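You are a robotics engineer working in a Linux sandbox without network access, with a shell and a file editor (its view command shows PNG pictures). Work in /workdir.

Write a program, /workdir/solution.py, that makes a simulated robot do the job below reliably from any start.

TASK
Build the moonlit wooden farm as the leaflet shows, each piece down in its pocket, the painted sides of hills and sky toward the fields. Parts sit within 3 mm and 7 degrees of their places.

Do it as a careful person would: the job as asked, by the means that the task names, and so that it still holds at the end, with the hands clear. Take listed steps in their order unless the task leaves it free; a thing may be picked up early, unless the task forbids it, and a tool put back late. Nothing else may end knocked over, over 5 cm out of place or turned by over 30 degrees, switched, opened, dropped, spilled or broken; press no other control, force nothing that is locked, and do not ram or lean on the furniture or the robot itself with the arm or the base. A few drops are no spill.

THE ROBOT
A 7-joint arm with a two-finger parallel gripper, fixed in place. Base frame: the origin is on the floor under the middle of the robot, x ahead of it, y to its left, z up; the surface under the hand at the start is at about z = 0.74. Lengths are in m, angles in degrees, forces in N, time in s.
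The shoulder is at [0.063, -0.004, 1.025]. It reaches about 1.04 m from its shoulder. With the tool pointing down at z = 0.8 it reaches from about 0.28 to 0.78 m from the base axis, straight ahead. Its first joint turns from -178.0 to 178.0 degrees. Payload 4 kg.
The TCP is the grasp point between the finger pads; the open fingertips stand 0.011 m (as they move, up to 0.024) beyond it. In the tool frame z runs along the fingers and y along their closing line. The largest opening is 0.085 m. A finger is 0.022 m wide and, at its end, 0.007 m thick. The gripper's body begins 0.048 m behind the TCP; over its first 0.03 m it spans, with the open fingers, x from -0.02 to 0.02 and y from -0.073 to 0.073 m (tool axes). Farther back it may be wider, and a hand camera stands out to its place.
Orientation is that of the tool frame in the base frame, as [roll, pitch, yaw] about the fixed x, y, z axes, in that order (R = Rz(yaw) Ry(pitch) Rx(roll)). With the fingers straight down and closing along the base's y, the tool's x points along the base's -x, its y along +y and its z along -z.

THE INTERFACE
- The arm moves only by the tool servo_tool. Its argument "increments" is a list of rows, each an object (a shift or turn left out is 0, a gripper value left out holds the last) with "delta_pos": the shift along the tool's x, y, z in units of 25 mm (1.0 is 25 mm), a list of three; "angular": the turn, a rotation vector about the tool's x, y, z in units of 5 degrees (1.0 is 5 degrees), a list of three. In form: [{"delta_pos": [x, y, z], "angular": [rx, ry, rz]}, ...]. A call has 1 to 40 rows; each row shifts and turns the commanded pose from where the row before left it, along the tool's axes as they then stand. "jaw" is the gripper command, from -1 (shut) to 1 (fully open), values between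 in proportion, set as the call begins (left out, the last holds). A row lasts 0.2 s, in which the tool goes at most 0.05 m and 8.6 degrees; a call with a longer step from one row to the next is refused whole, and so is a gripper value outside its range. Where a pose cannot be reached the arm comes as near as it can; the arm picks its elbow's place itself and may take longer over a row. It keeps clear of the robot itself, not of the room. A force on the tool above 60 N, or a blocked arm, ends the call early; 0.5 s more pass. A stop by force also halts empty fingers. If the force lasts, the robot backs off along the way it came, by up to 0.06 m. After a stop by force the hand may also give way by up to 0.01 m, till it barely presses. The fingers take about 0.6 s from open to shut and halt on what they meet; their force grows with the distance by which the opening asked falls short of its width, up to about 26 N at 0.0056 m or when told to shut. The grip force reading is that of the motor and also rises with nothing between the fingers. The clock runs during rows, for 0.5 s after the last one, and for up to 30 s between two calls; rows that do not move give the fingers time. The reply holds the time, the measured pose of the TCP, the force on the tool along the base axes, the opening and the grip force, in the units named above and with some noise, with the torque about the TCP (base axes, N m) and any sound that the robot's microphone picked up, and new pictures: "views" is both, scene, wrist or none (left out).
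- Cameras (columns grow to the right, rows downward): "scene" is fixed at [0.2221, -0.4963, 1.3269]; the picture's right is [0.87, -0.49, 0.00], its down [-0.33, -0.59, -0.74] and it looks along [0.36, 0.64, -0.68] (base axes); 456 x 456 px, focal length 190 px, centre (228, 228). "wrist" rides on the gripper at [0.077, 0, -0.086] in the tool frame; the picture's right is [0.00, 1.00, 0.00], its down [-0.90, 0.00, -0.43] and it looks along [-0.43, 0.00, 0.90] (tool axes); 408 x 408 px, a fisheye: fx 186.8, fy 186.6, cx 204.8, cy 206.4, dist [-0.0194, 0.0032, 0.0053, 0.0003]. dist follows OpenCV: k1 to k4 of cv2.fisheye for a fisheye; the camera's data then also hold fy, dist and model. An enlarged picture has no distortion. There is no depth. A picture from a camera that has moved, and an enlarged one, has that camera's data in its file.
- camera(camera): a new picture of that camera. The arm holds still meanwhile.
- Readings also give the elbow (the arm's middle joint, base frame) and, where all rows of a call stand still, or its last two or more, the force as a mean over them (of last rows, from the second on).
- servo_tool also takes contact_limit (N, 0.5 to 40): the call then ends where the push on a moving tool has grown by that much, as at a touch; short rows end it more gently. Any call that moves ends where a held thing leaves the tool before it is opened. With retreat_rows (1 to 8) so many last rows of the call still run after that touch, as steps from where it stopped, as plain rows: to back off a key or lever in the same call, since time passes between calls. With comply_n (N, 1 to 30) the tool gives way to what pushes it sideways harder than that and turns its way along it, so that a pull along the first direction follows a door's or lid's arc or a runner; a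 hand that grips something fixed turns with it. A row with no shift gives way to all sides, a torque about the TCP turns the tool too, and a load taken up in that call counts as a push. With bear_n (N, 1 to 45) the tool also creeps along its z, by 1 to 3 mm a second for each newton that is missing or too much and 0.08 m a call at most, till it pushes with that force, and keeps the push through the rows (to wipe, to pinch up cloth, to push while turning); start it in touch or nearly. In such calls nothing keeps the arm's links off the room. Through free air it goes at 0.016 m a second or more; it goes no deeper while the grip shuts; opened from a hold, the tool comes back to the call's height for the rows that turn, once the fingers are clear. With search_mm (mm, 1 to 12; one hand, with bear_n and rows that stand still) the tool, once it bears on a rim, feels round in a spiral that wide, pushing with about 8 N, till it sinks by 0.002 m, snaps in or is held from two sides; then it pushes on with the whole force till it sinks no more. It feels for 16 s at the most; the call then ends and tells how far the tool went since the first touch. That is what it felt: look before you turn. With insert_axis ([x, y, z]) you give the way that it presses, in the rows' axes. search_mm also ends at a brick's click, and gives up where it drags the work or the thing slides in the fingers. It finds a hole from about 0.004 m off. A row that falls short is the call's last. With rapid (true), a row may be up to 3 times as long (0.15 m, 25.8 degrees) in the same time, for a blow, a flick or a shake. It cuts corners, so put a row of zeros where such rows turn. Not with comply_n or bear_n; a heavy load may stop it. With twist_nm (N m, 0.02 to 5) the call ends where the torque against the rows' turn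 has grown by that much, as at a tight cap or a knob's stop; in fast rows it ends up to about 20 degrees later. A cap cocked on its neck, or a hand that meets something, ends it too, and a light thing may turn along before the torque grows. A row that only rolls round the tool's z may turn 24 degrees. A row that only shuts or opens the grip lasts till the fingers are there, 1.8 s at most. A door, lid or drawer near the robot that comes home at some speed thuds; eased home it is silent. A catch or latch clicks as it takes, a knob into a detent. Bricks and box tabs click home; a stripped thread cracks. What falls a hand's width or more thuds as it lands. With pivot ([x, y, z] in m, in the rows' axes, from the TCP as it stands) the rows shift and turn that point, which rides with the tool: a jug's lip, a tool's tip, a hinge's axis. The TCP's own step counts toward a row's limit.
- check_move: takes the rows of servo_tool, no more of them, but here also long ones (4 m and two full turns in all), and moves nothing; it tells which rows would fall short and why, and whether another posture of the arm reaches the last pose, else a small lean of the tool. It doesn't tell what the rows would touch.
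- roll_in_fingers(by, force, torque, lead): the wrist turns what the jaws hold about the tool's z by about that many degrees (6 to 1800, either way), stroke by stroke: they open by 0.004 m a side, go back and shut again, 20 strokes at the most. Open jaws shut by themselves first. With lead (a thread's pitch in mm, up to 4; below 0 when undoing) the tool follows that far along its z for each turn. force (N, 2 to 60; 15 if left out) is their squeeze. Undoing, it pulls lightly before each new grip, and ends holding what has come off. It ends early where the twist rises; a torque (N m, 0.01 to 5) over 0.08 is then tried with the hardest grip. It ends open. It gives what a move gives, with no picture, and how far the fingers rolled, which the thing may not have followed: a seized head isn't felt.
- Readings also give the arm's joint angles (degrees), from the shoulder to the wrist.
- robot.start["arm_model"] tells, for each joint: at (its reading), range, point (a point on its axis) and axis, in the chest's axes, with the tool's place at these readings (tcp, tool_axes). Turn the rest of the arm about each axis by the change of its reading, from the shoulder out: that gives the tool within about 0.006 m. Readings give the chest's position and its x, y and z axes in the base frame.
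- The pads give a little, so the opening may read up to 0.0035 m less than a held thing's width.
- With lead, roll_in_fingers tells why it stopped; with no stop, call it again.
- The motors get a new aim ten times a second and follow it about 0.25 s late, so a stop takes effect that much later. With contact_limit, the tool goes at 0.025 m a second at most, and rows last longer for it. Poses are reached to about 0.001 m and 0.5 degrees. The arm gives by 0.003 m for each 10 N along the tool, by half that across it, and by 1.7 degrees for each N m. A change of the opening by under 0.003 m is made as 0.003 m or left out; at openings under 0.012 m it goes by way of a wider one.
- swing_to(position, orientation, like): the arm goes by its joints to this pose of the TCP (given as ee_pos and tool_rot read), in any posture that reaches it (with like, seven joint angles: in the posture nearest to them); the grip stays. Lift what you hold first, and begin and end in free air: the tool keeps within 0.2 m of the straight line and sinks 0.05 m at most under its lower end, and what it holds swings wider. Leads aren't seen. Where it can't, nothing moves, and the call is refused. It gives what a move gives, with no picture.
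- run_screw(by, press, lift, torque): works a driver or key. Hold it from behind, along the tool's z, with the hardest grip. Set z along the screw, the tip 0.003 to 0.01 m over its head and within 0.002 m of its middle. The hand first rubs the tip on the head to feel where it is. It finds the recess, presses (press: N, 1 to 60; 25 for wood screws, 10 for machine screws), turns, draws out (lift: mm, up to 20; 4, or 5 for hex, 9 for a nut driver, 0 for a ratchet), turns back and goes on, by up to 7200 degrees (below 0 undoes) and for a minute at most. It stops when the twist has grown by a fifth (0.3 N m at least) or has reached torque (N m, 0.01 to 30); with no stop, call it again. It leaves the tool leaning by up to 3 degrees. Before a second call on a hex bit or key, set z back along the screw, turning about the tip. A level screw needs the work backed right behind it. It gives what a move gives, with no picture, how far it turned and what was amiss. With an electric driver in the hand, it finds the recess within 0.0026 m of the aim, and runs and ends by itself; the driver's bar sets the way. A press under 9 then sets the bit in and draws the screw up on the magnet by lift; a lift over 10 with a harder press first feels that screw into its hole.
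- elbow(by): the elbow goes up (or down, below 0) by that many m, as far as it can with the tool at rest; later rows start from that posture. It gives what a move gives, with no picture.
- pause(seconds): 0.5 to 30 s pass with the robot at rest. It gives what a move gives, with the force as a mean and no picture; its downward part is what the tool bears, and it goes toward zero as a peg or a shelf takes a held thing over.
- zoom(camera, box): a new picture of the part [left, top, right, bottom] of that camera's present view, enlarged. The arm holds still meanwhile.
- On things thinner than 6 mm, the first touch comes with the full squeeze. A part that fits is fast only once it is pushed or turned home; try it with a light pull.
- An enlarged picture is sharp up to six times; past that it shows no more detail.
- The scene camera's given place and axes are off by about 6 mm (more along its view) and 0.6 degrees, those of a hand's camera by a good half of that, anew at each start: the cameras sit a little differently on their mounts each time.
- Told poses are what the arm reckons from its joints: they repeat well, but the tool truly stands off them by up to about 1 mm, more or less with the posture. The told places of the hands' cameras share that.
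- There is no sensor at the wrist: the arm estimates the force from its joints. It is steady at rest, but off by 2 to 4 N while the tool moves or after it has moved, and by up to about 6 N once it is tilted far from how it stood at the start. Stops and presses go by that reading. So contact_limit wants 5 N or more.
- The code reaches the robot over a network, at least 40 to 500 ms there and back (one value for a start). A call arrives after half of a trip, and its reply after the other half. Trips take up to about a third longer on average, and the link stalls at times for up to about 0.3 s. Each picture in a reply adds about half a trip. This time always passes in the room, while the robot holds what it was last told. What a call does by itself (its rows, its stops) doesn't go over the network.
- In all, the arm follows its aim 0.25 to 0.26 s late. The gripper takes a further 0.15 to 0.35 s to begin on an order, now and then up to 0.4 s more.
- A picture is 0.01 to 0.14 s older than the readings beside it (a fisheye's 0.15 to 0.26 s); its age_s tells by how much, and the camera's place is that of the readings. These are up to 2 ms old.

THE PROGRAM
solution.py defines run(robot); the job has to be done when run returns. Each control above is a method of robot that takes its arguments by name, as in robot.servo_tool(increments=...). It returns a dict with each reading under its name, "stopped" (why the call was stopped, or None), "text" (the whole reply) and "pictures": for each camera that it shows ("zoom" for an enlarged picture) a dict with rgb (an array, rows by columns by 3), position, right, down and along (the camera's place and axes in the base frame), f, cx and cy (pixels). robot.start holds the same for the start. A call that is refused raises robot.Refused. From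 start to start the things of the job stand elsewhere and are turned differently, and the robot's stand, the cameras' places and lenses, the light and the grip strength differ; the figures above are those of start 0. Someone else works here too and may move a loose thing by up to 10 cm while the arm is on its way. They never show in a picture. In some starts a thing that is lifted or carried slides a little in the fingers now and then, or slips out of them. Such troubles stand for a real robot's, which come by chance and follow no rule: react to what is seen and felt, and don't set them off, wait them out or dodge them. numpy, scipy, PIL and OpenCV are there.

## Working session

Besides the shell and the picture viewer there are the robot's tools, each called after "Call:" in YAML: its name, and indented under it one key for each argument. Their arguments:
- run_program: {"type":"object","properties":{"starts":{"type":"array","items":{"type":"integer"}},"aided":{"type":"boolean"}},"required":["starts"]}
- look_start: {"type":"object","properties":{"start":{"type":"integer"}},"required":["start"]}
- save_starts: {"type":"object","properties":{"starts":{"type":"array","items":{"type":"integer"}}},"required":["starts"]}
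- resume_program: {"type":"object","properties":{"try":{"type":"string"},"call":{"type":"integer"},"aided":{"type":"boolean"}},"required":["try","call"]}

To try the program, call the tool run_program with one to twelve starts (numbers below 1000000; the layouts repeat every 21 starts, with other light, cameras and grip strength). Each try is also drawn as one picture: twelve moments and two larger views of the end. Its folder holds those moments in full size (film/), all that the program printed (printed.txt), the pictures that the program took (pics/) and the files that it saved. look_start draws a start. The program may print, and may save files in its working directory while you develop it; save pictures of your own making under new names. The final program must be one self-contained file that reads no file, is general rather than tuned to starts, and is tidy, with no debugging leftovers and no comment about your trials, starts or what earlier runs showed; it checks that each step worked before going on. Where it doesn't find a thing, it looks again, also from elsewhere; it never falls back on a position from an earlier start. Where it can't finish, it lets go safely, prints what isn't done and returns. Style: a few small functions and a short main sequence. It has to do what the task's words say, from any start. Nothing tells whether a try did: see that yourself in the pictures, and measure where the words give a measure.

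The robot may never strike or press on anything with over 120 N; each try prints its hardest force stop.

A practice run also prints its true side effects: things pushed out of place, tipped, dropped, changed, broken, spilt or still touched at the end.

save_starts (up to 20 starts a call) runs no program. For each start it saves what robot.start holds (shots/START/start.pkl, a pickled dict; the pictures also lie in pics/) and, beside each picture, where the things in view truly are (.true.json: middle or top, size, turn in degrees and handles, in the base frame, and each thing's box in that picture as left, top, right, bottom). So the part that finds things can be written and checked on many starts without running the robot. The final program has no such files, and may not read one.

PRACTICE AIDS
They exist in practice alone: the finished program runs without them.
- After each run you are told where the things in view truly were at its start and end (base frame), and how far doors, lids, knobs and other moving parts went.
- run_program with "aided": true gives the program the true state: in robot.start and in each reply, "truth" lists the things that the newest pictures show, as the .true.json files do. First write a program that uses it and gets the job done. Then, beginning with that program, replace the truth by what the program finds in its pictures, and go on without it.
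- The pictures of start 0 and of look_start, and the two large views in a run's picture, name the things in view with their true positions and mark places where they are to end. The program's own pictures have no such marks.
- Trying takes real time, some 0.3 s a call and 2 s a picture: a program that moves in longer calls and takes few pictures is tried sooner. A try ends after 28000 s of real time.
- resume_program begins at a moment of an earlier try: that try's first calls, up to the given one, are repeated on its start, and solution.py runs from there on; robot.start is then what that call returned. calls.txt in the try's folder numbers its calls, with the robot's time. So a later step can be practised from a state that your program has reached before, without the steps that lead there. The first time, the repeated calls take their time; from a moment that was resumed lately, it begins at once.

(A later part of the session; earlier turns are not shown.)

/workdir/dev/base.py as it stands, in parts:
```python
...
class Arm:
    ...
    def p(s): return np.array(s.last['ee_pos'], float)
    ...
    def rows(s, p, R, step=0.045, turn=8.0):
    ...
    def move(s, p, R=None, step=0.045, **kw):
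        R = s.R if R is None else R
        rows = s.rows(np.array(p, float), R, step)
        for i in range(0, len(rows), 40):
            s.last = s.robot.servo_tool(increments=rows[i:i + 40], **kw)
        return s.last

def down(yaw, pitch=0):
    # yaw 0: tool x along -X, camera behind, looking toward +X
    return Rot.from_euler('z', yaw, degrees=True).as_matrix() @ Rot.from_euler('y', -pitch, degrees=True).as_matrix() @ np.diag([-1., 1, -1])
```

View /workdir/runs/004_start0/film.png

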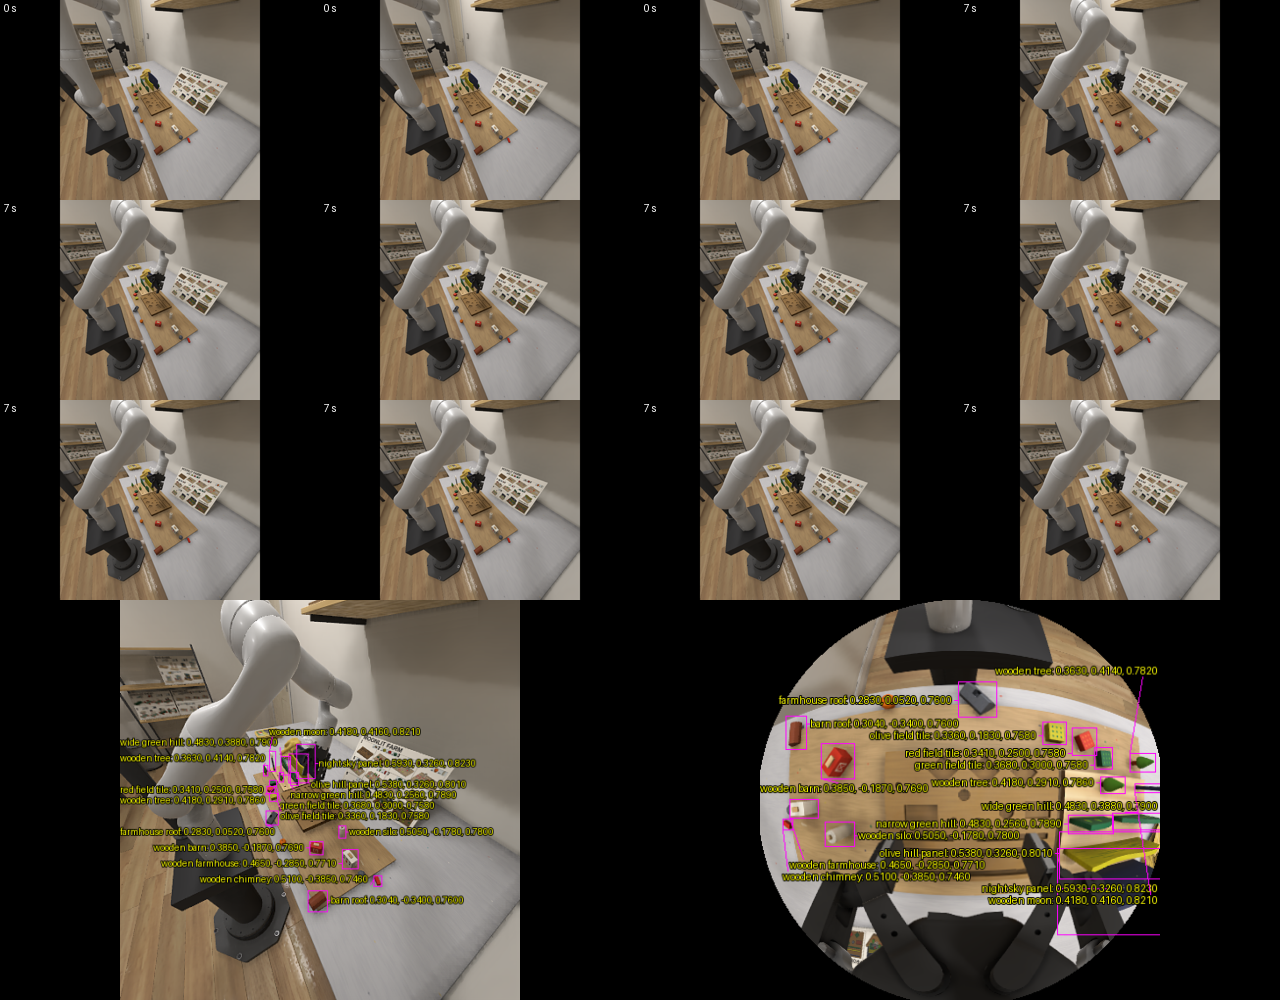

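```bash
cd /workdir && cat > dev/mont.py <<'E'
import sys,cv2,numpy as np
def mont(ims,cols,size=None):
    size=size or max(max(i.shape[:2]) for i in ims)
    o=[]
    for i in ims:
        s=size/max(i.shape[:2]); i=cv2.resize(i,None,fx=s,fy=s,interpolation=cv2.INTER_CUBIC if s>1 else cv2.INTER_AREA)
        c=np.zeros((size,size,3),np.uint8); c[:i.shape[0],:i.shape[1]]=i[:size,:size]; o.append(c)
    while len(o)%cols: o.append(np.zeros_like(o[0]))
    return np.vstack([np.hstack(o[i:i+cols]) for i in range(0,len(o),cols)])
if __name__=='__main__':
    out,cols,size=sys.argv[1],int(sys.argv[2]),int(sys.argv[3])
    cv2.imwrite(out,mont([cv2.imread(f) for f in sys.argv[4:]],cols,size))
E
python3 dev/mont.py pics/m1.png 3 500 runs/004_start0/pics/00[1-5]*.png
```

```text
(no output)
```

View /workdir/pics/m1.png

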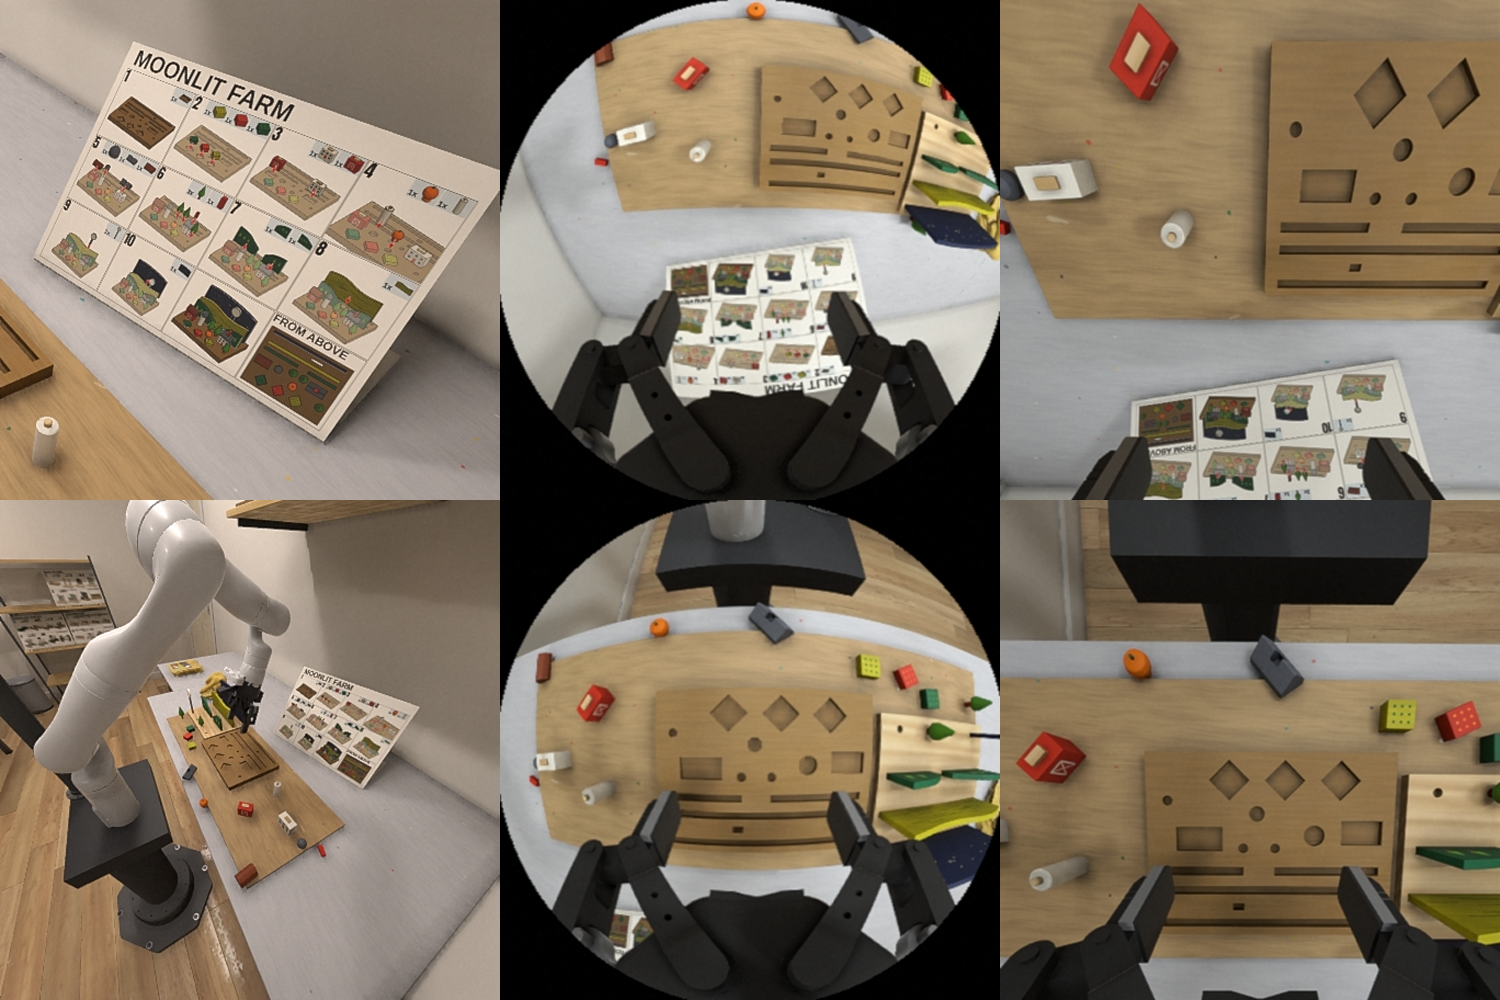

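```bash
cd /workdir && cat dev/base.py > solution.py; cat >> solution.py <<'E'

def run(robot):
    a = Arm(robot)
    for t in robot.start['truth']: print(t)
    r = a.move([0.60,-0.05,1.02], down(0, 25), views='wrist')
    print(r['text'])
    robot.zoom(camera='wrist', box=[104,120,304,320])
    for y in (150,200,250):
        for x in (120,170,220):
            r = robot.zoom(camera='wrist', box=[x,y,x+68,y+68])
E
```

```text
(no output)
```

Call:
run_program:
  starts: [0]
  aided: true

```text
start 0: the program ran to its end; ended at 4 s after 11 calls; force stops 0; side effects: none; picture: runs/005_start0/film.png
truly, at the start (base frame, m): night sky panel middle [0.593, 0.326, 0.823], turned -90.0 degrees; olive hill panel middle [0.538, 0.326, 0.801], turned -90.0 degrees; wide green hill middle [0.483, 0.388, 0.79], turned -90.0 degrees; narrow green hill middle [0.483, 0.256, 0.789], turned -90.0 degrees; wooden moon middle [0.418, 0.416, 0.821], turned -90.0 degrees; wooden tree middle [0.363, 0.414, 0.782], turned 59.0 degrees; wooden tree middle [0.418, 0.291, 0.786], turned -90.0 degrees; green field tile middle [0.368, 0.3, 0.758], turned 6.0 degrees; red field tile middle [0.341, 0.25, 0.758], turned -154.0 degrees; olive field tile middle [0.336, 0.183, 0.758], turned 89.0 degrees; wooden barn middle [0.385, -0.187, 0.769], turned 136.0 degrees; barn roof middle [0.304, -0.34, 0.76], turned -174.0 degrees; wooden farmhouse middle [0.465, -0.285, 0.771], turned -87.0 degrees; farmhouse roof middle [0.283, 0.052, 0.76], turned -142.0 degrees; wooden chimney middle [0.51, -0.385, 0.746], turned 70.0 degrees; wooden silo middle [0.505, -0.178, 0.78], turned -107.0 degrees
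truly, at the end (base frame, m): night sky panel middle [0.593, 0.326, 0.823], turned -90.0 degrees; olive hill panel middle [0.538, 0.326, 0.801], turned -90.0 degrees; wide green hill middle [0.483, 0.388, 0.79], turned -90.0 degrees; narrow green hill middle [0.483, 0.256, 0.789], turned -90.0 degrees; wooden moon middle [0.418, 0.416, 0.821], turned -90.0 degrees; wooden tree middle [0.363, 0.414, 0.782], turned 59.0 degrees; wooden tree middle [0.418, 0.291, 0.786], turned -90.0 degrees; wooden tree middle [0.632, 0.258, 0.773], turned -75.0 degrees; green field tile middle [0.368, 0.3, 0.758], turned 6.0 degrees; red field tile middle [0.341, 0.25, 0.758], turned -154.0 degrees; olive field tile middle [0.336, 0.183, 0.758], turned 89.0 degrees; wooden barn middle [0.385, -0.187, 0.769], turned 136.0 degrees; barn roof middle [0.304, -0.34, 0.76], turned -174.0 degrees; wooden farmhouse middle [0.465, -0.285, 0.771], turned -87.0 degrees; farmhouse roof middle [0.283, 0.052, 0.76], turned -142.0 degrees; wooden chimney middle [0.51, -0.385, 0.746], turned 70.0 degrees
 -90.0, 'tilt': 0, 'foot_top_z': [0.753, 0.849]}
{'name': 'wide green hill', 'centre': [0.483, 0.388, 0.79], 'size': [0.115, 0.009, 0.074], 'yaw': -90.0, 'tilt': 0, 'foot_top_z': [0.753, 0.827]}
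{'name': 'narrow green hill', 'centre': [0.483, 0.256, 0.789], 'size': [0.09, 0.009, 0.072], 'yaw': -90.0, 'tilt': 0, 'foot_top_z': [0.753, 0.825]}
{'name': 'wooden moon', 'centre': [0.418, 0.416, 0.821], 'size': [0.04, 0.008, 0.136], 'yaw': -90.0, 'tilt': 0, 'foot_top_z': [0.753, 0.889]}
{'name': 'wooden tree', 'centre': [0.363, 0.414, 0.782], 'size': [0.026, 0.026, 0.066], 'yaw': 59.0, 'tilt': 0, 'foot_top_z': [0.749, 0.815]}
{'name': 'wooden tree', 'centre': [0.418, 0.291, 0.786], 'size': [0.026, 0.026, 0.066], 'yaw': -90.0, 'tilt': 0, 'foot_top_z': [0.753, 0.819]}
{'name': 'green field tile', 'centre': [0.368, 0.3, 0.758], 'size': [0.03, 0.03, 0.018], 'yaw': 6.0, 'tilt': 0, 'foot_top_z': [0.749, 0.767]}
{'name': 'red field tile', 'centre': [0.341, 0.25, 0.758], 'size': [0.03, 0.03, 0.018], 'yaw': -154.0, 'tilt': 0, 'foot_top_z': [0.749, 0.767]}
{'name': 'olive field tile', 'centre': [0.336, 0.183, 0.758], 'size': [0.03, 0.03, 0.018], 'yaw': 89.0, 'tilt': 0, 'foot_top_z': [0.749, 0.767]}
{'name': 'wooden barn', 'centre': [0.385, -0.187, 0.769], 'size': [0.044, 0.026, 0.041], 'yaw': 136.0, 'tilt': 0, 'foot_top_z': [0.749, 0.79]}
{'name': 'barn roof', 'centre': [0.304, -0.34, 0.76], 'size': [0.05, 0.032, 0.023], 'yaw': -174.0, 'tilt': 0, 'foot_top_z': [0.749, 0.772]}
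{'name': 'wooden farmhouse', 'centre': [0.465, -0.285, 0.771], 'size': [0.05, 0.026, 0.045], 'yaw': -87.0, 'tilt': 0, 'foot_top_z': [0.749, 0.794]}
{'name': 'farmhouse roof', 'centre': [0.283, 0.052, 0.76], 'size': [0.056, 0.032, 0.025], 'yaw': -142.0, 'tilt': 13, 'foot_top_z': [0.74, 0.779]}
{'name': 'wooden chimney', 'centre': [0.51, -0.385, 0.746], 'size': [0.012, 0.012, 0.028], 'yaw': 70.0, 'tilt': 90, 'foot_top_z': [0.74, 0.752]}
{'name': 'wooden silo', 'centre': [0.505, -0.178, 0.78], 'size': [0.022, 0.022, 0.062], 'yaw': -107.0, 'tilt': 0, 'foot_top_z': [0.749, 0.811]}
time: 3.1
ee_pos: [0.6002, -0.0507, 1.0196]
tool_rot: [179.8, 25.1, -180.0]
wrist_force: [0.7, -0.1, 0.8]
torque: [0.01, 0.46, -0.03]
finger_gap: 0.0851
finger_force: 0.2
joint angles: [-29.4, 20.0, -30.0, 95.7, 12.5, 42.1, 175.7]
elbow: [0.1799, -0.0752, 1.4209]
joints allow a turn about the tool's z of: [360.0, -40.0]
chest position: [-0.0, -0.0001, 1.0248]
chest axes: [[1.0, -0.0001, 0.0], [0.0001, 1.0, 0.0], [0.0, 0.0, 1.0]]
```

```bash
cd /workdir && python3 dev/mont.py pics/m1.png 4 408 runs/005_start0/pics/00[1-9]*.png runs/005_start0/pics/01*.png; python3 -c "
import cv2
i=cv2.imread('pics/m1.png'); cv2.imwrite('pics/m1.png',i[::-1,::-1])"
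```

```text
(no output)
```

View /workdir/pics/m1.png

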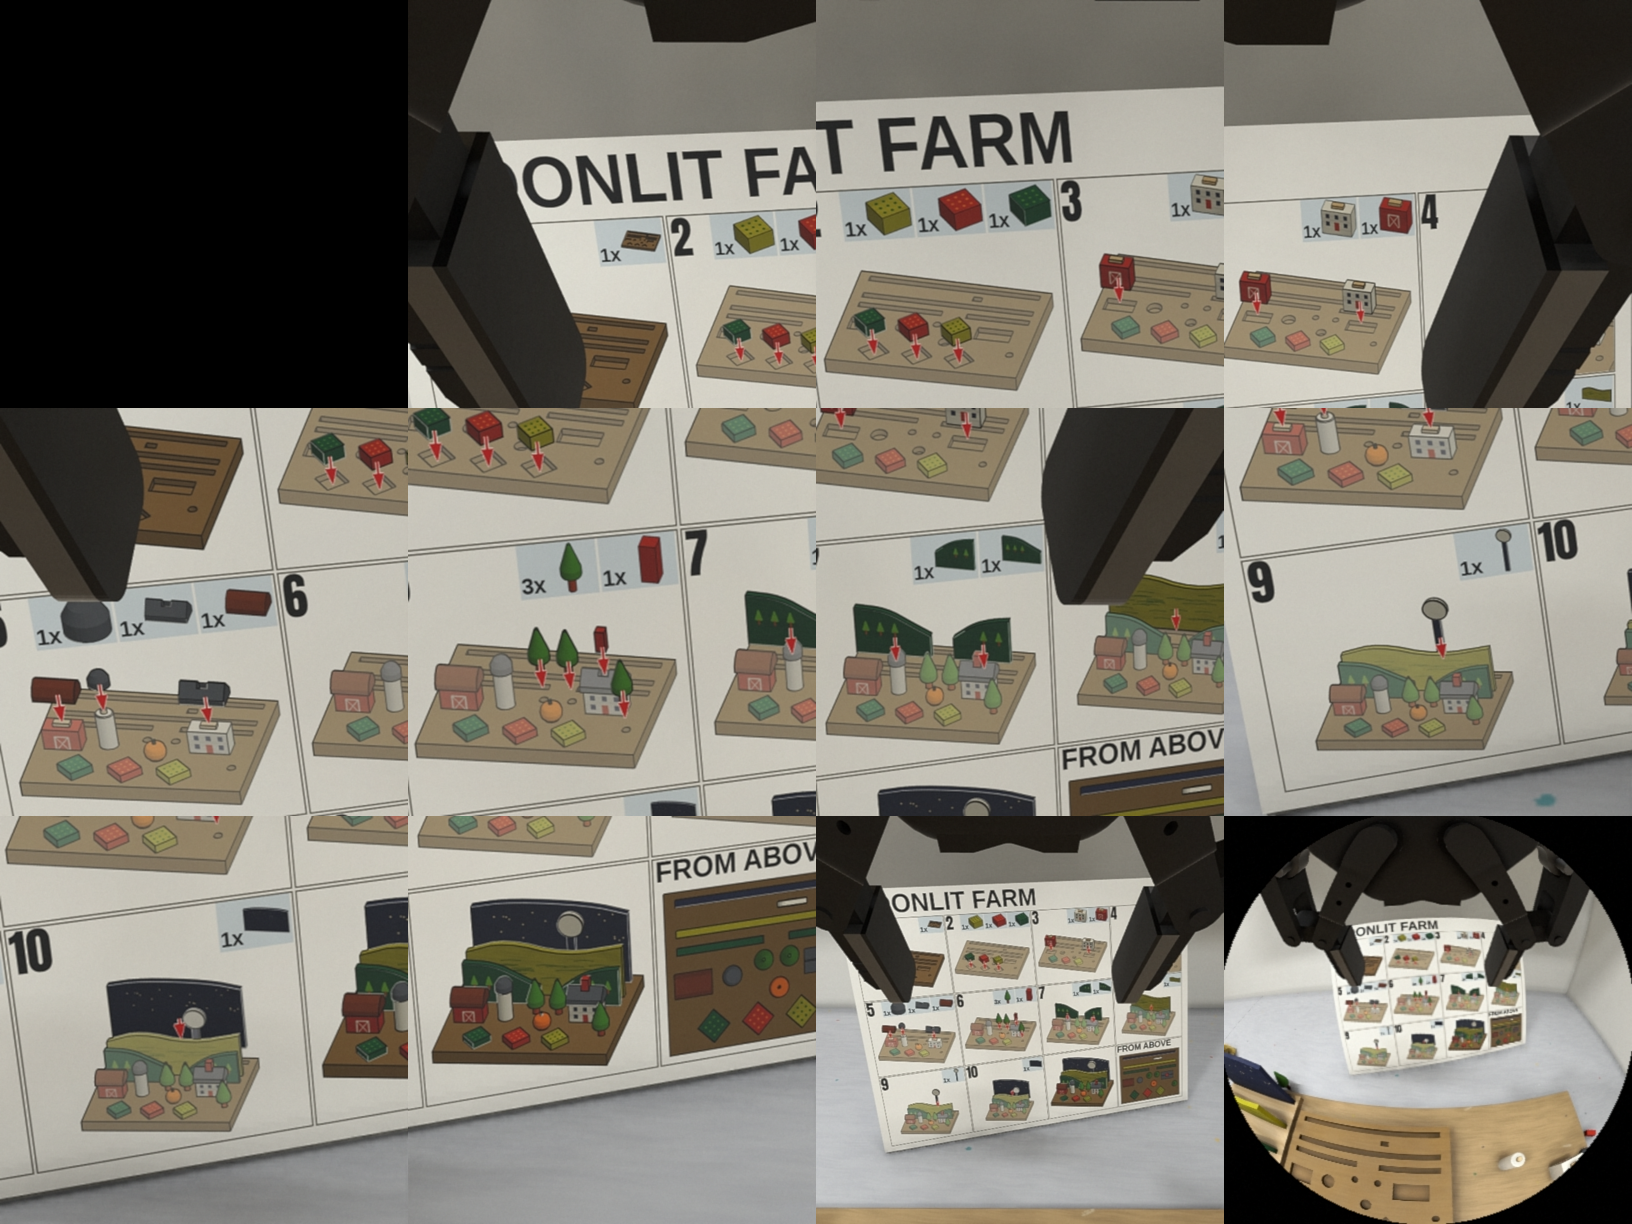

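```bash
cd /workdir && python3 - <<'E'
import pickle,cv2,sys
sys.path.insert(0,'dev')
from mont import mont
W=[];S=[]
for s in range(23):
    d=pickle.load(open(f'shots/{s}/start.pkl','rb'))
    w=d['pictures']['wrist'];c=d['pictures']['scene']
    print(s,d['ee_pos'],d['tool_rot'],d['chest position'],c['position'],c['f'],w['f'],w['fy'],w['cx'],w['cy'],w['dist'],(w['position']-d['ee_pos']).round(4),d['arm_model']['point'][1])
    for L,p in((W,w),(S,c)):
        i=p['rgb'][:,:,::-1].copy();cv2.putText(i,str(s),(5,25),0,0.8,(0,255,255),2);L.append(i)
cv2.imwrite('pics/m1.png',mont(W[:20],5,380));cv2.imwrite('pics/m2.png',mont(S[:20],5,380))
E
```

```text
0 [0.327, 0.2668, 1.0836] [-179.9, 0.0, -179.9] [-0.0, -0.0001, 1.0248] [ 0.2221 -0.4963  1.3269] 190.0 186.8 186.6 204.8 206.4 [-0.0194  0.0032  0.0053  0.0003] [-0.0762  0.      0.0852] [0.0635, -0.0041, 0.0]
1 [0.3254, -0.3249, 1.0968] [180.0, 0.0, 180.0] [-0.0, 0.0002, 1.0246] [ 0.2213 -0.6486  1.4853] 211.5 186.8 186.6 204.8 206.4 [-0.0194  0.0032  0.0053  0.0003] [-0.0769 -0.0004  0.0854] [0.056, -0.0036, 0.0]
2 [0.475, 0.0723, 1.0673] [-180.0, 0.0, 179.9] [0.0, 0.0, 1.0247] [ 0.221  -0.6468  1.4861] 200.3 186.8 186.6 204.8 206.4 [-0.0194  0.0032  0.0053  0.0003] [-0.0766  0.0001  0.0852] [0.0574, -0.0047, 0.0]
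3 [0.2014, -0.318, 1.1065] [-180.0, 0.0, -180.0] [0.0001, 0.0001, 1.0249] [ 0.3992 -0.4975  1.3255] 152.8 186.8 186.6 204.8 206.4 [-0.0194  0.0032  0.0053  0.0003] [-0.0766 -0.0002  0.0854] [0.0551, -0.0023, 0.0]
4 [0.4359, -0.1791, 1.102] [180.0, -0.1, -179.9] [0.0001, 0.0, 1.0249] [ 0.2221 -0.4978  1.4859] 191.6 186.8 186.6 204.8 206.4 [-0.0194  0.0032  0.0053  0.0003] [-0.0768  0.      0.0852] [0.0596, -0.0054, 0.0]
5 [0.5115, -0.1789, 1.0367] [180.0, 0.0, -180.0] [0.0, -0.0001, 1.0249] [0.4007 0.646  1.4866] 179.2 186.8 186.6 204.8 206.4 [-0.0194  0.0032  0.0053  0.0003] [-0.077   0.0002  0.0852] [0.0603, -0.0054, 0.0]
6 [0.4533, 0.0738, 1.0826] [-179.9, -0.1, -179.9] [-0.0001, 0.0, 1.0248] [0.0518 0.6475 1.4859] 174.1 186.8 186.6 204.8 206.4 [-0.0194  0.0032  0.0053  0.0003] [-0.0765 -0.0002  0.0853] [0.0571, -0.0045, 0.0]
7 [0.472, 0.2696, 1.0151] [-180.0, 0.0, -180.0] [0.0001, 0.0001, 1.025] [0.2199 0.646  1.4866] 177.0 186.8 186.6 204.8 206.4 [-0.0194  0.0032  0.0053  0.0003] [-0.0771 -0.0006  0.0851] [0.0621, -0.0049, 0.0]
8 [0.1883, -0.4193, 1.0006] [180.0, 0.0, 180.0] [0.0002, -0.0001, 1.0248] [ 0.3999 -0.6482  1.4853] 226.4 186.8 186.6 204.8 206.4 [-0.0194  0.0032  0.0053  0.0003] [-0.0768  0.0004  0.0851] [0.0549, -0.0016, 0.0]
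9 [0.4445, -0.313, 1.0773] [180.0, 0.1, -180.0] [-0.0001, 0.0002, 1.0249] [ 0.3998 -0.6466  1.3261] 184.6 186.8 186.6 204.8 206.4 [-0.0194  0.0032  0.0053  0.0003] [-0.0771  0.      0.0851] [0.0577, -0.0049, 0.0]
10 [0.4522, 0.079, 1.0553] [-179.9, -0.1, -179.9] [-0.0001, 0.0001, 1.0247] [ 0.3995 -0.6464  1.3263] 160.9 186.8 186.6 204.8 206.4 [-0.0194  0.0032  0.0053  0.0003] [-0.0775 -0.0002  0.0851] [0.0571, -0.0045, 0.0]
11 [0.3944, -0.3449, 1.0202] [180.0, 0.1, 179.9] [-0.0001, -0.0, 1.025] [ 0.4004 -0.6479  1.4853] 198.9 186.8 186.6 204.8 206.4 [-0.0194  0.0032  0.0053  0.0003] [-0.0774  0.0001  0.0847] [0.057, -0.0044, 0.0]
12 [0.4777, -0.2507, 1.0486] [180.0, 0.0, 180.0] [-0.0001, -0.0001, 1.0247] [ 0.3998 -0.647   1.3259] 176.8 186.8 186.6 204.8 206.4 [-0.0194  0.0032  0.0053  0.0003] [-0.0777  0.0001  0.0847] [0.0592, -0.0053, 0.0]
13 [0.4713, -0.2436, 1.0729] [-179.9, 0.1, 180.0] [0.0, -0.0001, 1.0249] [ 0.0526 -0.4981  1.3259] 152.8 186.8 186.6 204.8 206.4 [-0.0194  0.0032  0.0053  0.0003] [-0.0764  0.      0.085 ] [0.0593, -0.0053, 0.0]
14 [0.1266, -0.4421, 1.0545] [-180.0, 0.0, 180.0] [-0.0001, 0.0002, 1.0247] [ 0.3994 -0.4989  1.485 ] 211.0 186.8 186.6 204.8 206.4 [-0.0194  0.0032  0.0053  0.0003] [-0.0763 -0.0004  0.0854] [0.0547, -0.0008, 0.0]
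15 [0.4108, 0.1346, 1.0356] [180.0, 0.0, -179.9] [-0.0, -0.0001, 1.0247] [ 0.0526 -0.4984  1.4858] 218.0 186.8 186.6 204.8 206.4 [-0.0194  0.0032  0.0053  0.0003] [-0.0772 -0.0003  0.085 ] [0.0578, -0.0049, 0.0]
16 [0.0522, -0.4567, 1.0422] [-180.0, 0.0, -180.0] [0.0, 0.0001, 1.0247] [ 0.3992 -0.6484  1.4852] 222.4 186.8 186.6 204.8 206.4 [-0.0194  0.0032  0.0053  0.0003] [-0.0768  0.0006  0.0848] [0.0546, 0.0001, 0.0]
17 [0.366, -0.2781, 1.0199] [-180.0, 0.0, 179.9] [-0.0, 0.0002, 1.0246] [0.3997 0.495  1.3278] 207.0 186.8 186.6 204.8 206.4 [-0.0194  0.0032  0.0053  0.0003] [-0.0767 -0.0004  0.0851] [0.0569, -0.0044, 0.0]
18 [0.4108, -0.2088, 1.1035] [180.0, 0.0, 180.0] [0.0, -0.0, 1.0248] [0.3994 0.6454 1.3272] 189.0 186.8 186.6 204.8 206.4 [-0.0194  0.0032  0.0053  0.0003] [-0.077  -0.0005  0.0852] [0.0595, -0.0053, 0.0]
19 [0.5298, -0.1215, 1.0125] [-180.0, 0.0, 180.0] [0.0, 0.0001, 1.025] [ 0.0513 -0.4977  1.3256] 152.8 186.8 186.6 204.8 206.4 [-0.0194  0.0032  0.0053  0.0003] [-0.0769 -0.0005  0.0852] [0.0611, -0.0053, 0.0]
20 [0.4759, -0.0563, 1.0554] [180.0, 0.1, 179.9] [0.0002, -0.0001, 1.0249] [ 0.3999 -0.6468  1.4859] 236.3 186.8 186.6 204.8 206.4 [-0.0194  0.0032  0.0053  0.0003] [-0.0775  0.0003  0.0848] [0.0616, -0.0051, 0.0]
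21 [0.3786, 0.32, 1.0263] [179.9, 0.1, 180.0] [-0.0001, -0.0001, 1.0248] [ 0.3986 -0.4969  1.486 ] 178.8 186.8 186.6 204.8 206.4 [-0.0194  0.0032  0.0053  0.0003] [-0.0778  0.0003  0.0848] [0.0638, -0.0038, 0.0]
22 [0.4496, -0.0956, 1.0386] [180.0, 0.0, 179.9] [0.0, 0.0001, 1.0247] [ 0.0524 -0.648   1.4858] 208.6 186.8 186.6 204.8 206.4 [-0.0194  0.0032  0.0053  0.0003] [-0.0766  0.0004  0.0849] [0.0613, -0.0052, 0.0]
```

View /workdir/pics/m1.png

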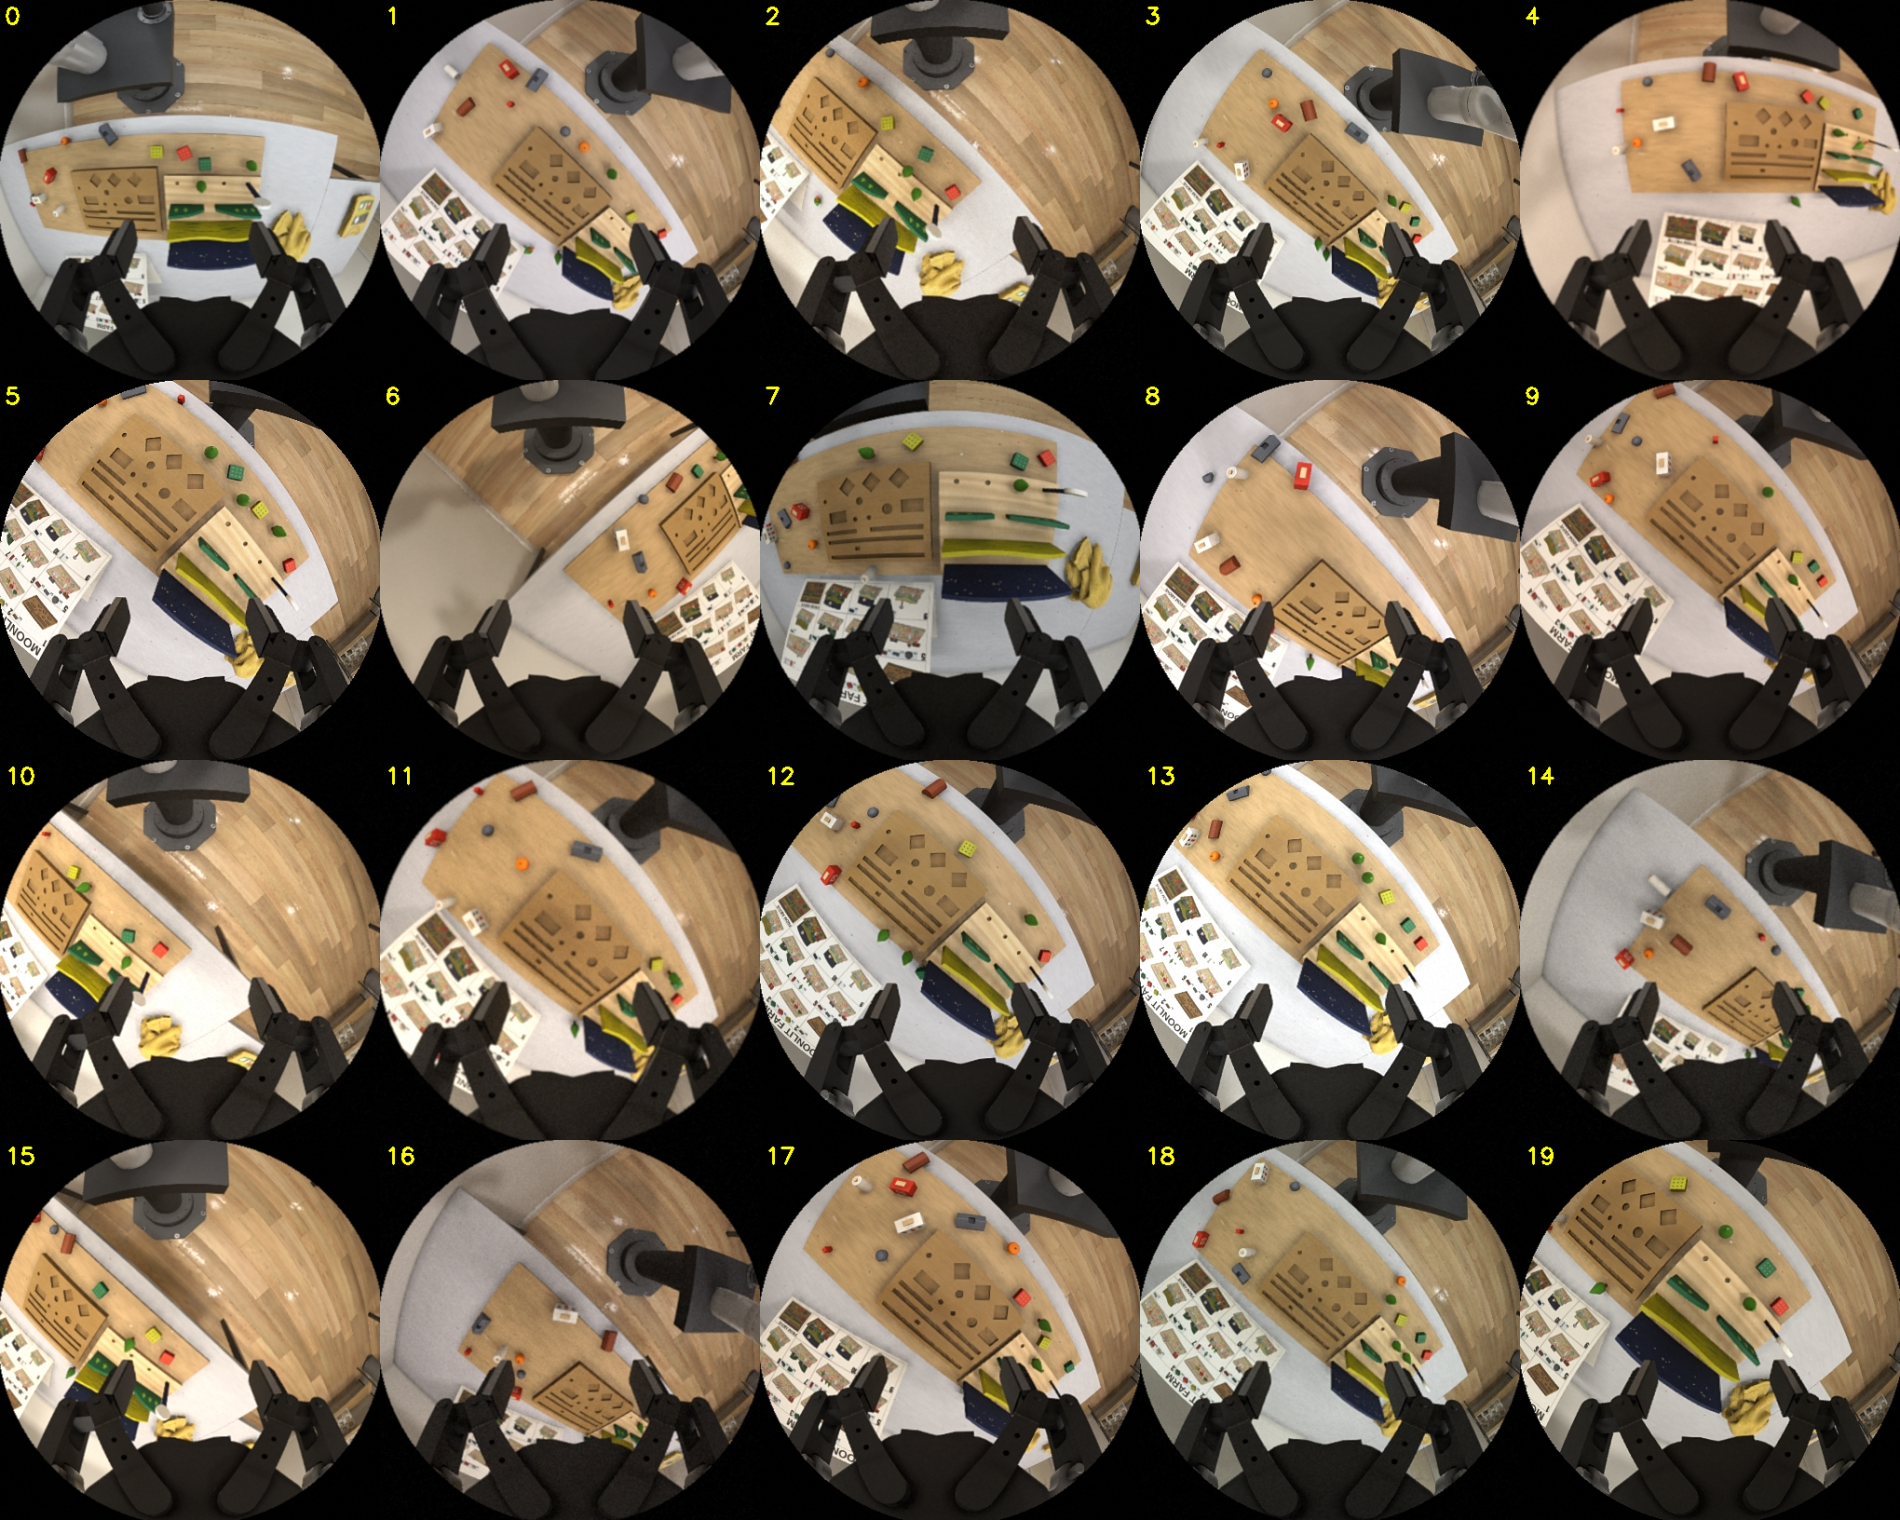

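View /workdir/pics/m2.png

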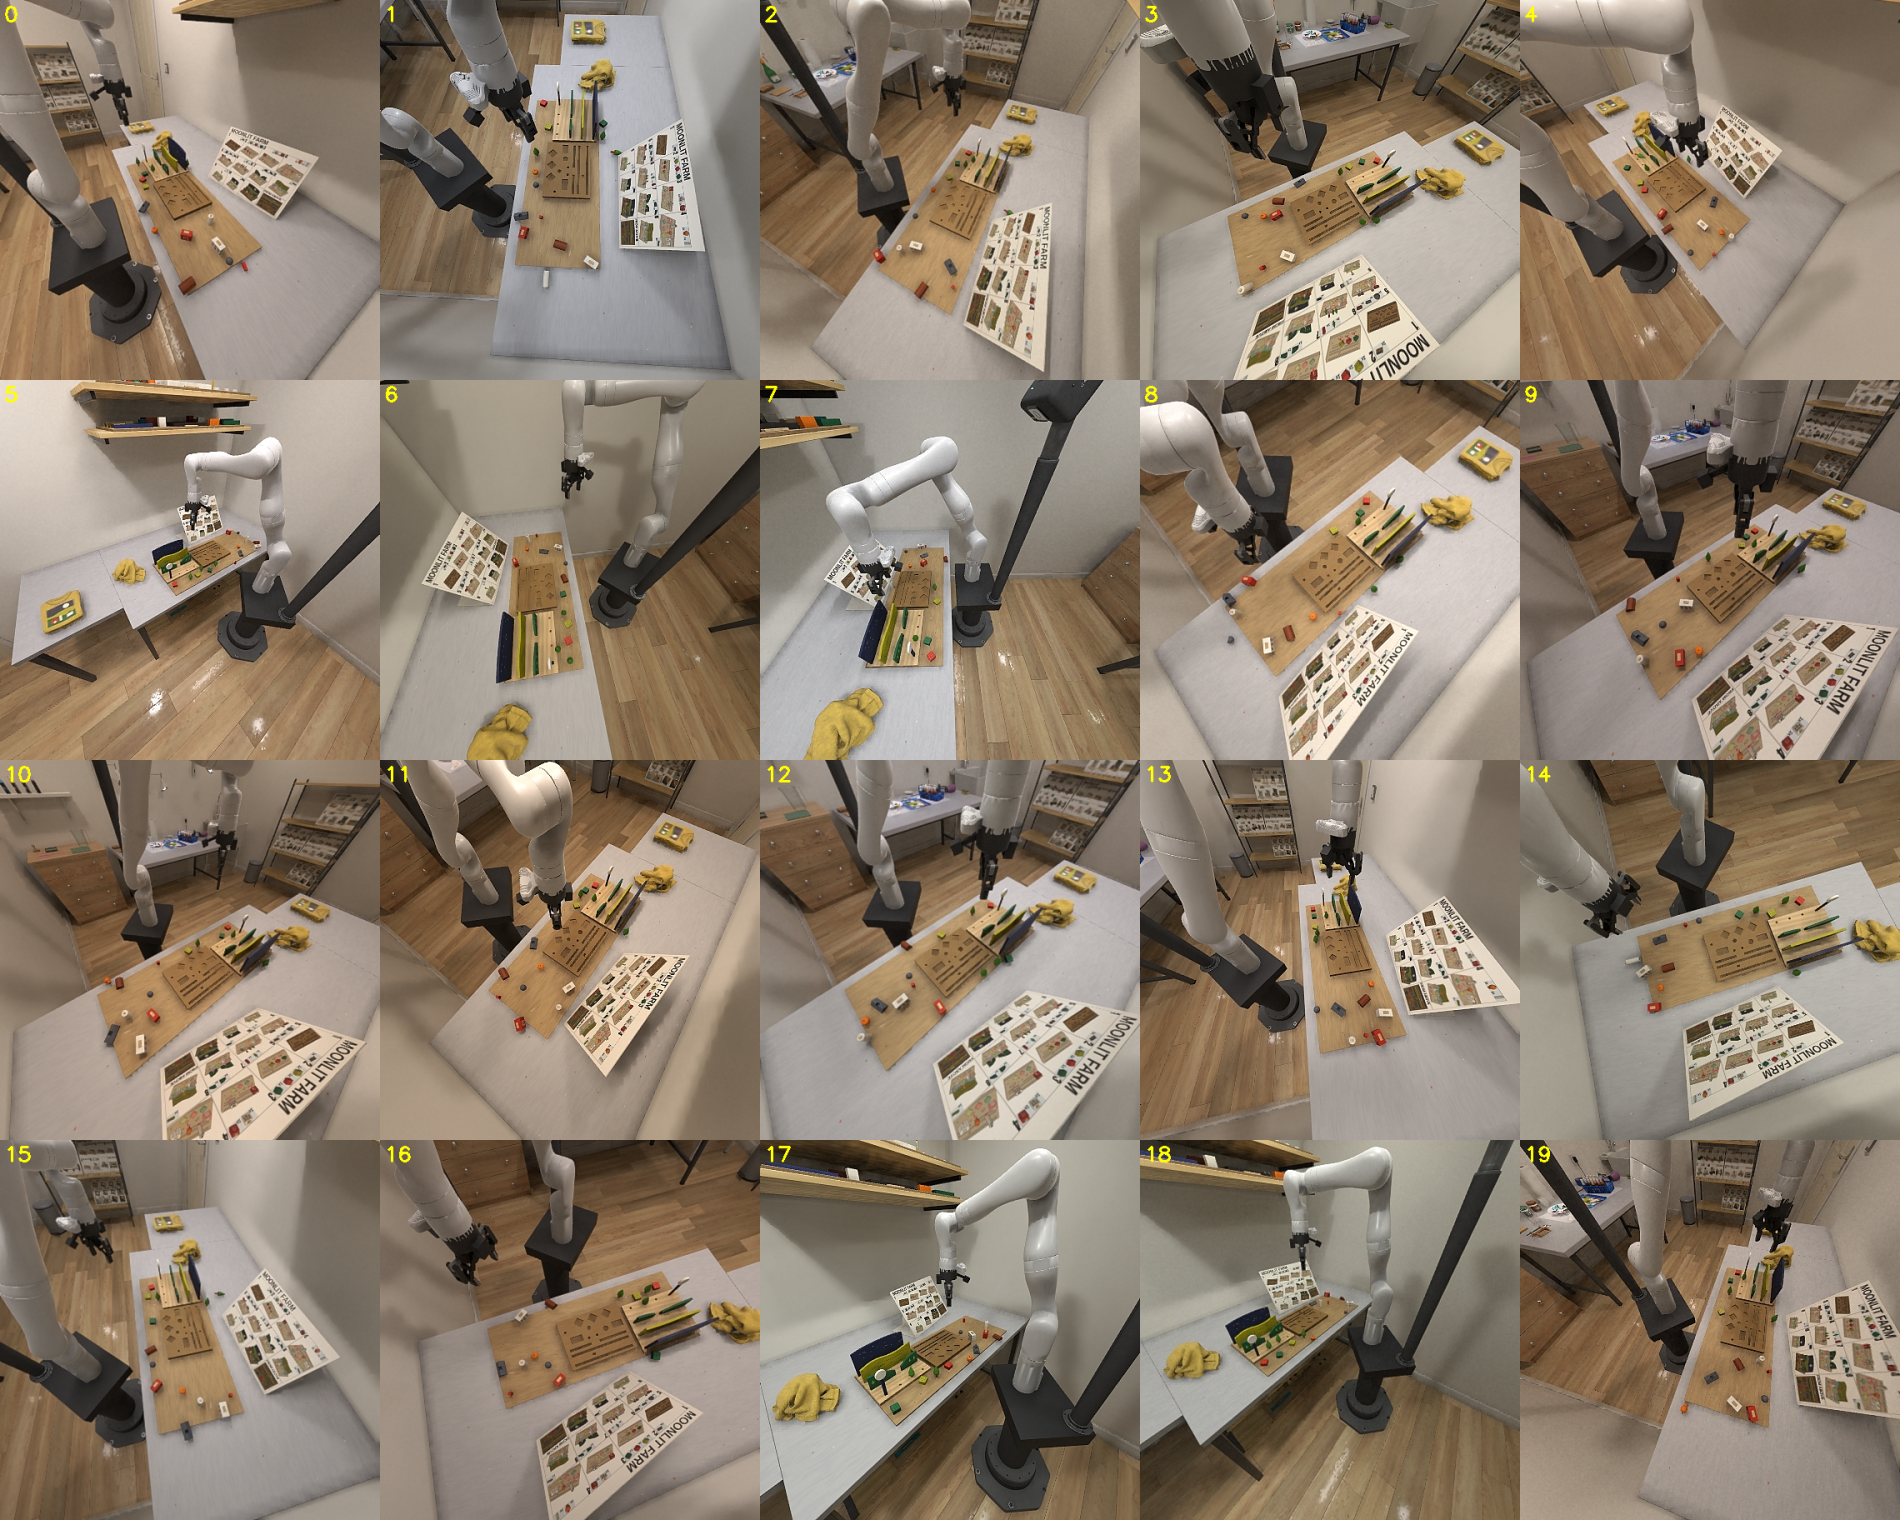

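```bash
cd /workdir && df -h . | tail -1
cat >> dev/base.py <<'E'

def fish_px(pic, P):
    Rc = np.array([pic['right'], pic['down'], pic['along']])
    q = (np.atleast_2d(P) - pic['position']) @ Rc.T
    r = np.hypot(q[:, 0], q[:, 1]); th = np.arctan2(r, q[:, 2])
    k = pic['dist']; td = th * (1 + k[0]*th**2 + k[1]*th**4 + k[2]*th**6 + k[3]*th**8)
    return np.c_[pic['cx'] + pic['f'] * td * q[:, 0] / r, pic['cy'] + pic['fy'] * td * q[:, 1] / r]

CAM = np.array([0.077, 0, -0.0852]); CAX = np.array([[0, 1, 0], [-0.9032, 0, -0.4292], [-0.4292, 0, 0.9032]])
LOG = []
def shot(a, P, rad, tag=''):
    pic = dict(a.robot.start['pictures']['wrist'])
    pic['position'] = a.p + a.R @ CAM
    pic['right'], pic['down'], pic['along'] = CAX @ a.R.T
    u = fish_px(pic, np.array(P))[0]
    h = max(30, 187 * np.arctan(rad / np.linalg.norm(P - pic['position'])))
    box = [int(max(0, u[0] - h)), int(max(0, u[1] - h)), int(min(408, u[0] + h)), int(min(408, u[1] + h))]
    r = a.robot.zoom(camera='wrist', box=box)
    LOG.append(dict(tag=tag, pic=r['pictures']['zoom'], p=a.p, R=a.R, q=a.last['joint angles'], gap=a.last['finger_gap'], truth=r.get('truth')))
    return r
def view(a, P, dist, yaw, pitch, ang=0, **kw):
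    # put P at angle ang from the tool's z (towards the fingers), dist from the camera
    R = down(yaw, pitch)
    d = np.array([-np.sin(np.radians(ang)), 0, np.cos(np.radians(ang))])
    p = np.array(P) - R @ (CAM + dist * d)
    a.move(p, R)
    a.last = a.robot.servo_tool(increments=a.rows(p, R) + [{}], **kw)
    print('view', p.round(3), (a.p - p).round(4), a.last['joint angles'], a.last['stopped'])
def dump(): pickle.dump(LOG, open('log.pkl', 'wb'))
E
cat dev/base.py > solution.py; cat >> solution.py <<'E'

def run(robot):
    a = Arm(robot)
    B = np.array([0.465, 0.045, 0.765])
    a.move([0.45,0.05,1.03], down(0))
    for yaw, pitch in ((0,-20),(0,0),(60,0),(-60,0),(-120,0),(-60,-25),(0,25),(60,-25)):
        view(a, B, 0.30, yaw, pitch, 10 if pitch<0 else 0)
        shot(a, B, 0.15, 'board')
        if pitch == -20 or yaw in (-120,):
            for dx in (-0.06, 0, 0.06):
                for dy in (-0.1, -0.035, 0.035, 0.1):
                    shot(a, B + [dx, dy, 0], 0.05, 'part of board')
    dump()
E
```

```text
/dev/vda        252G  1.4G   80G   2% /
```

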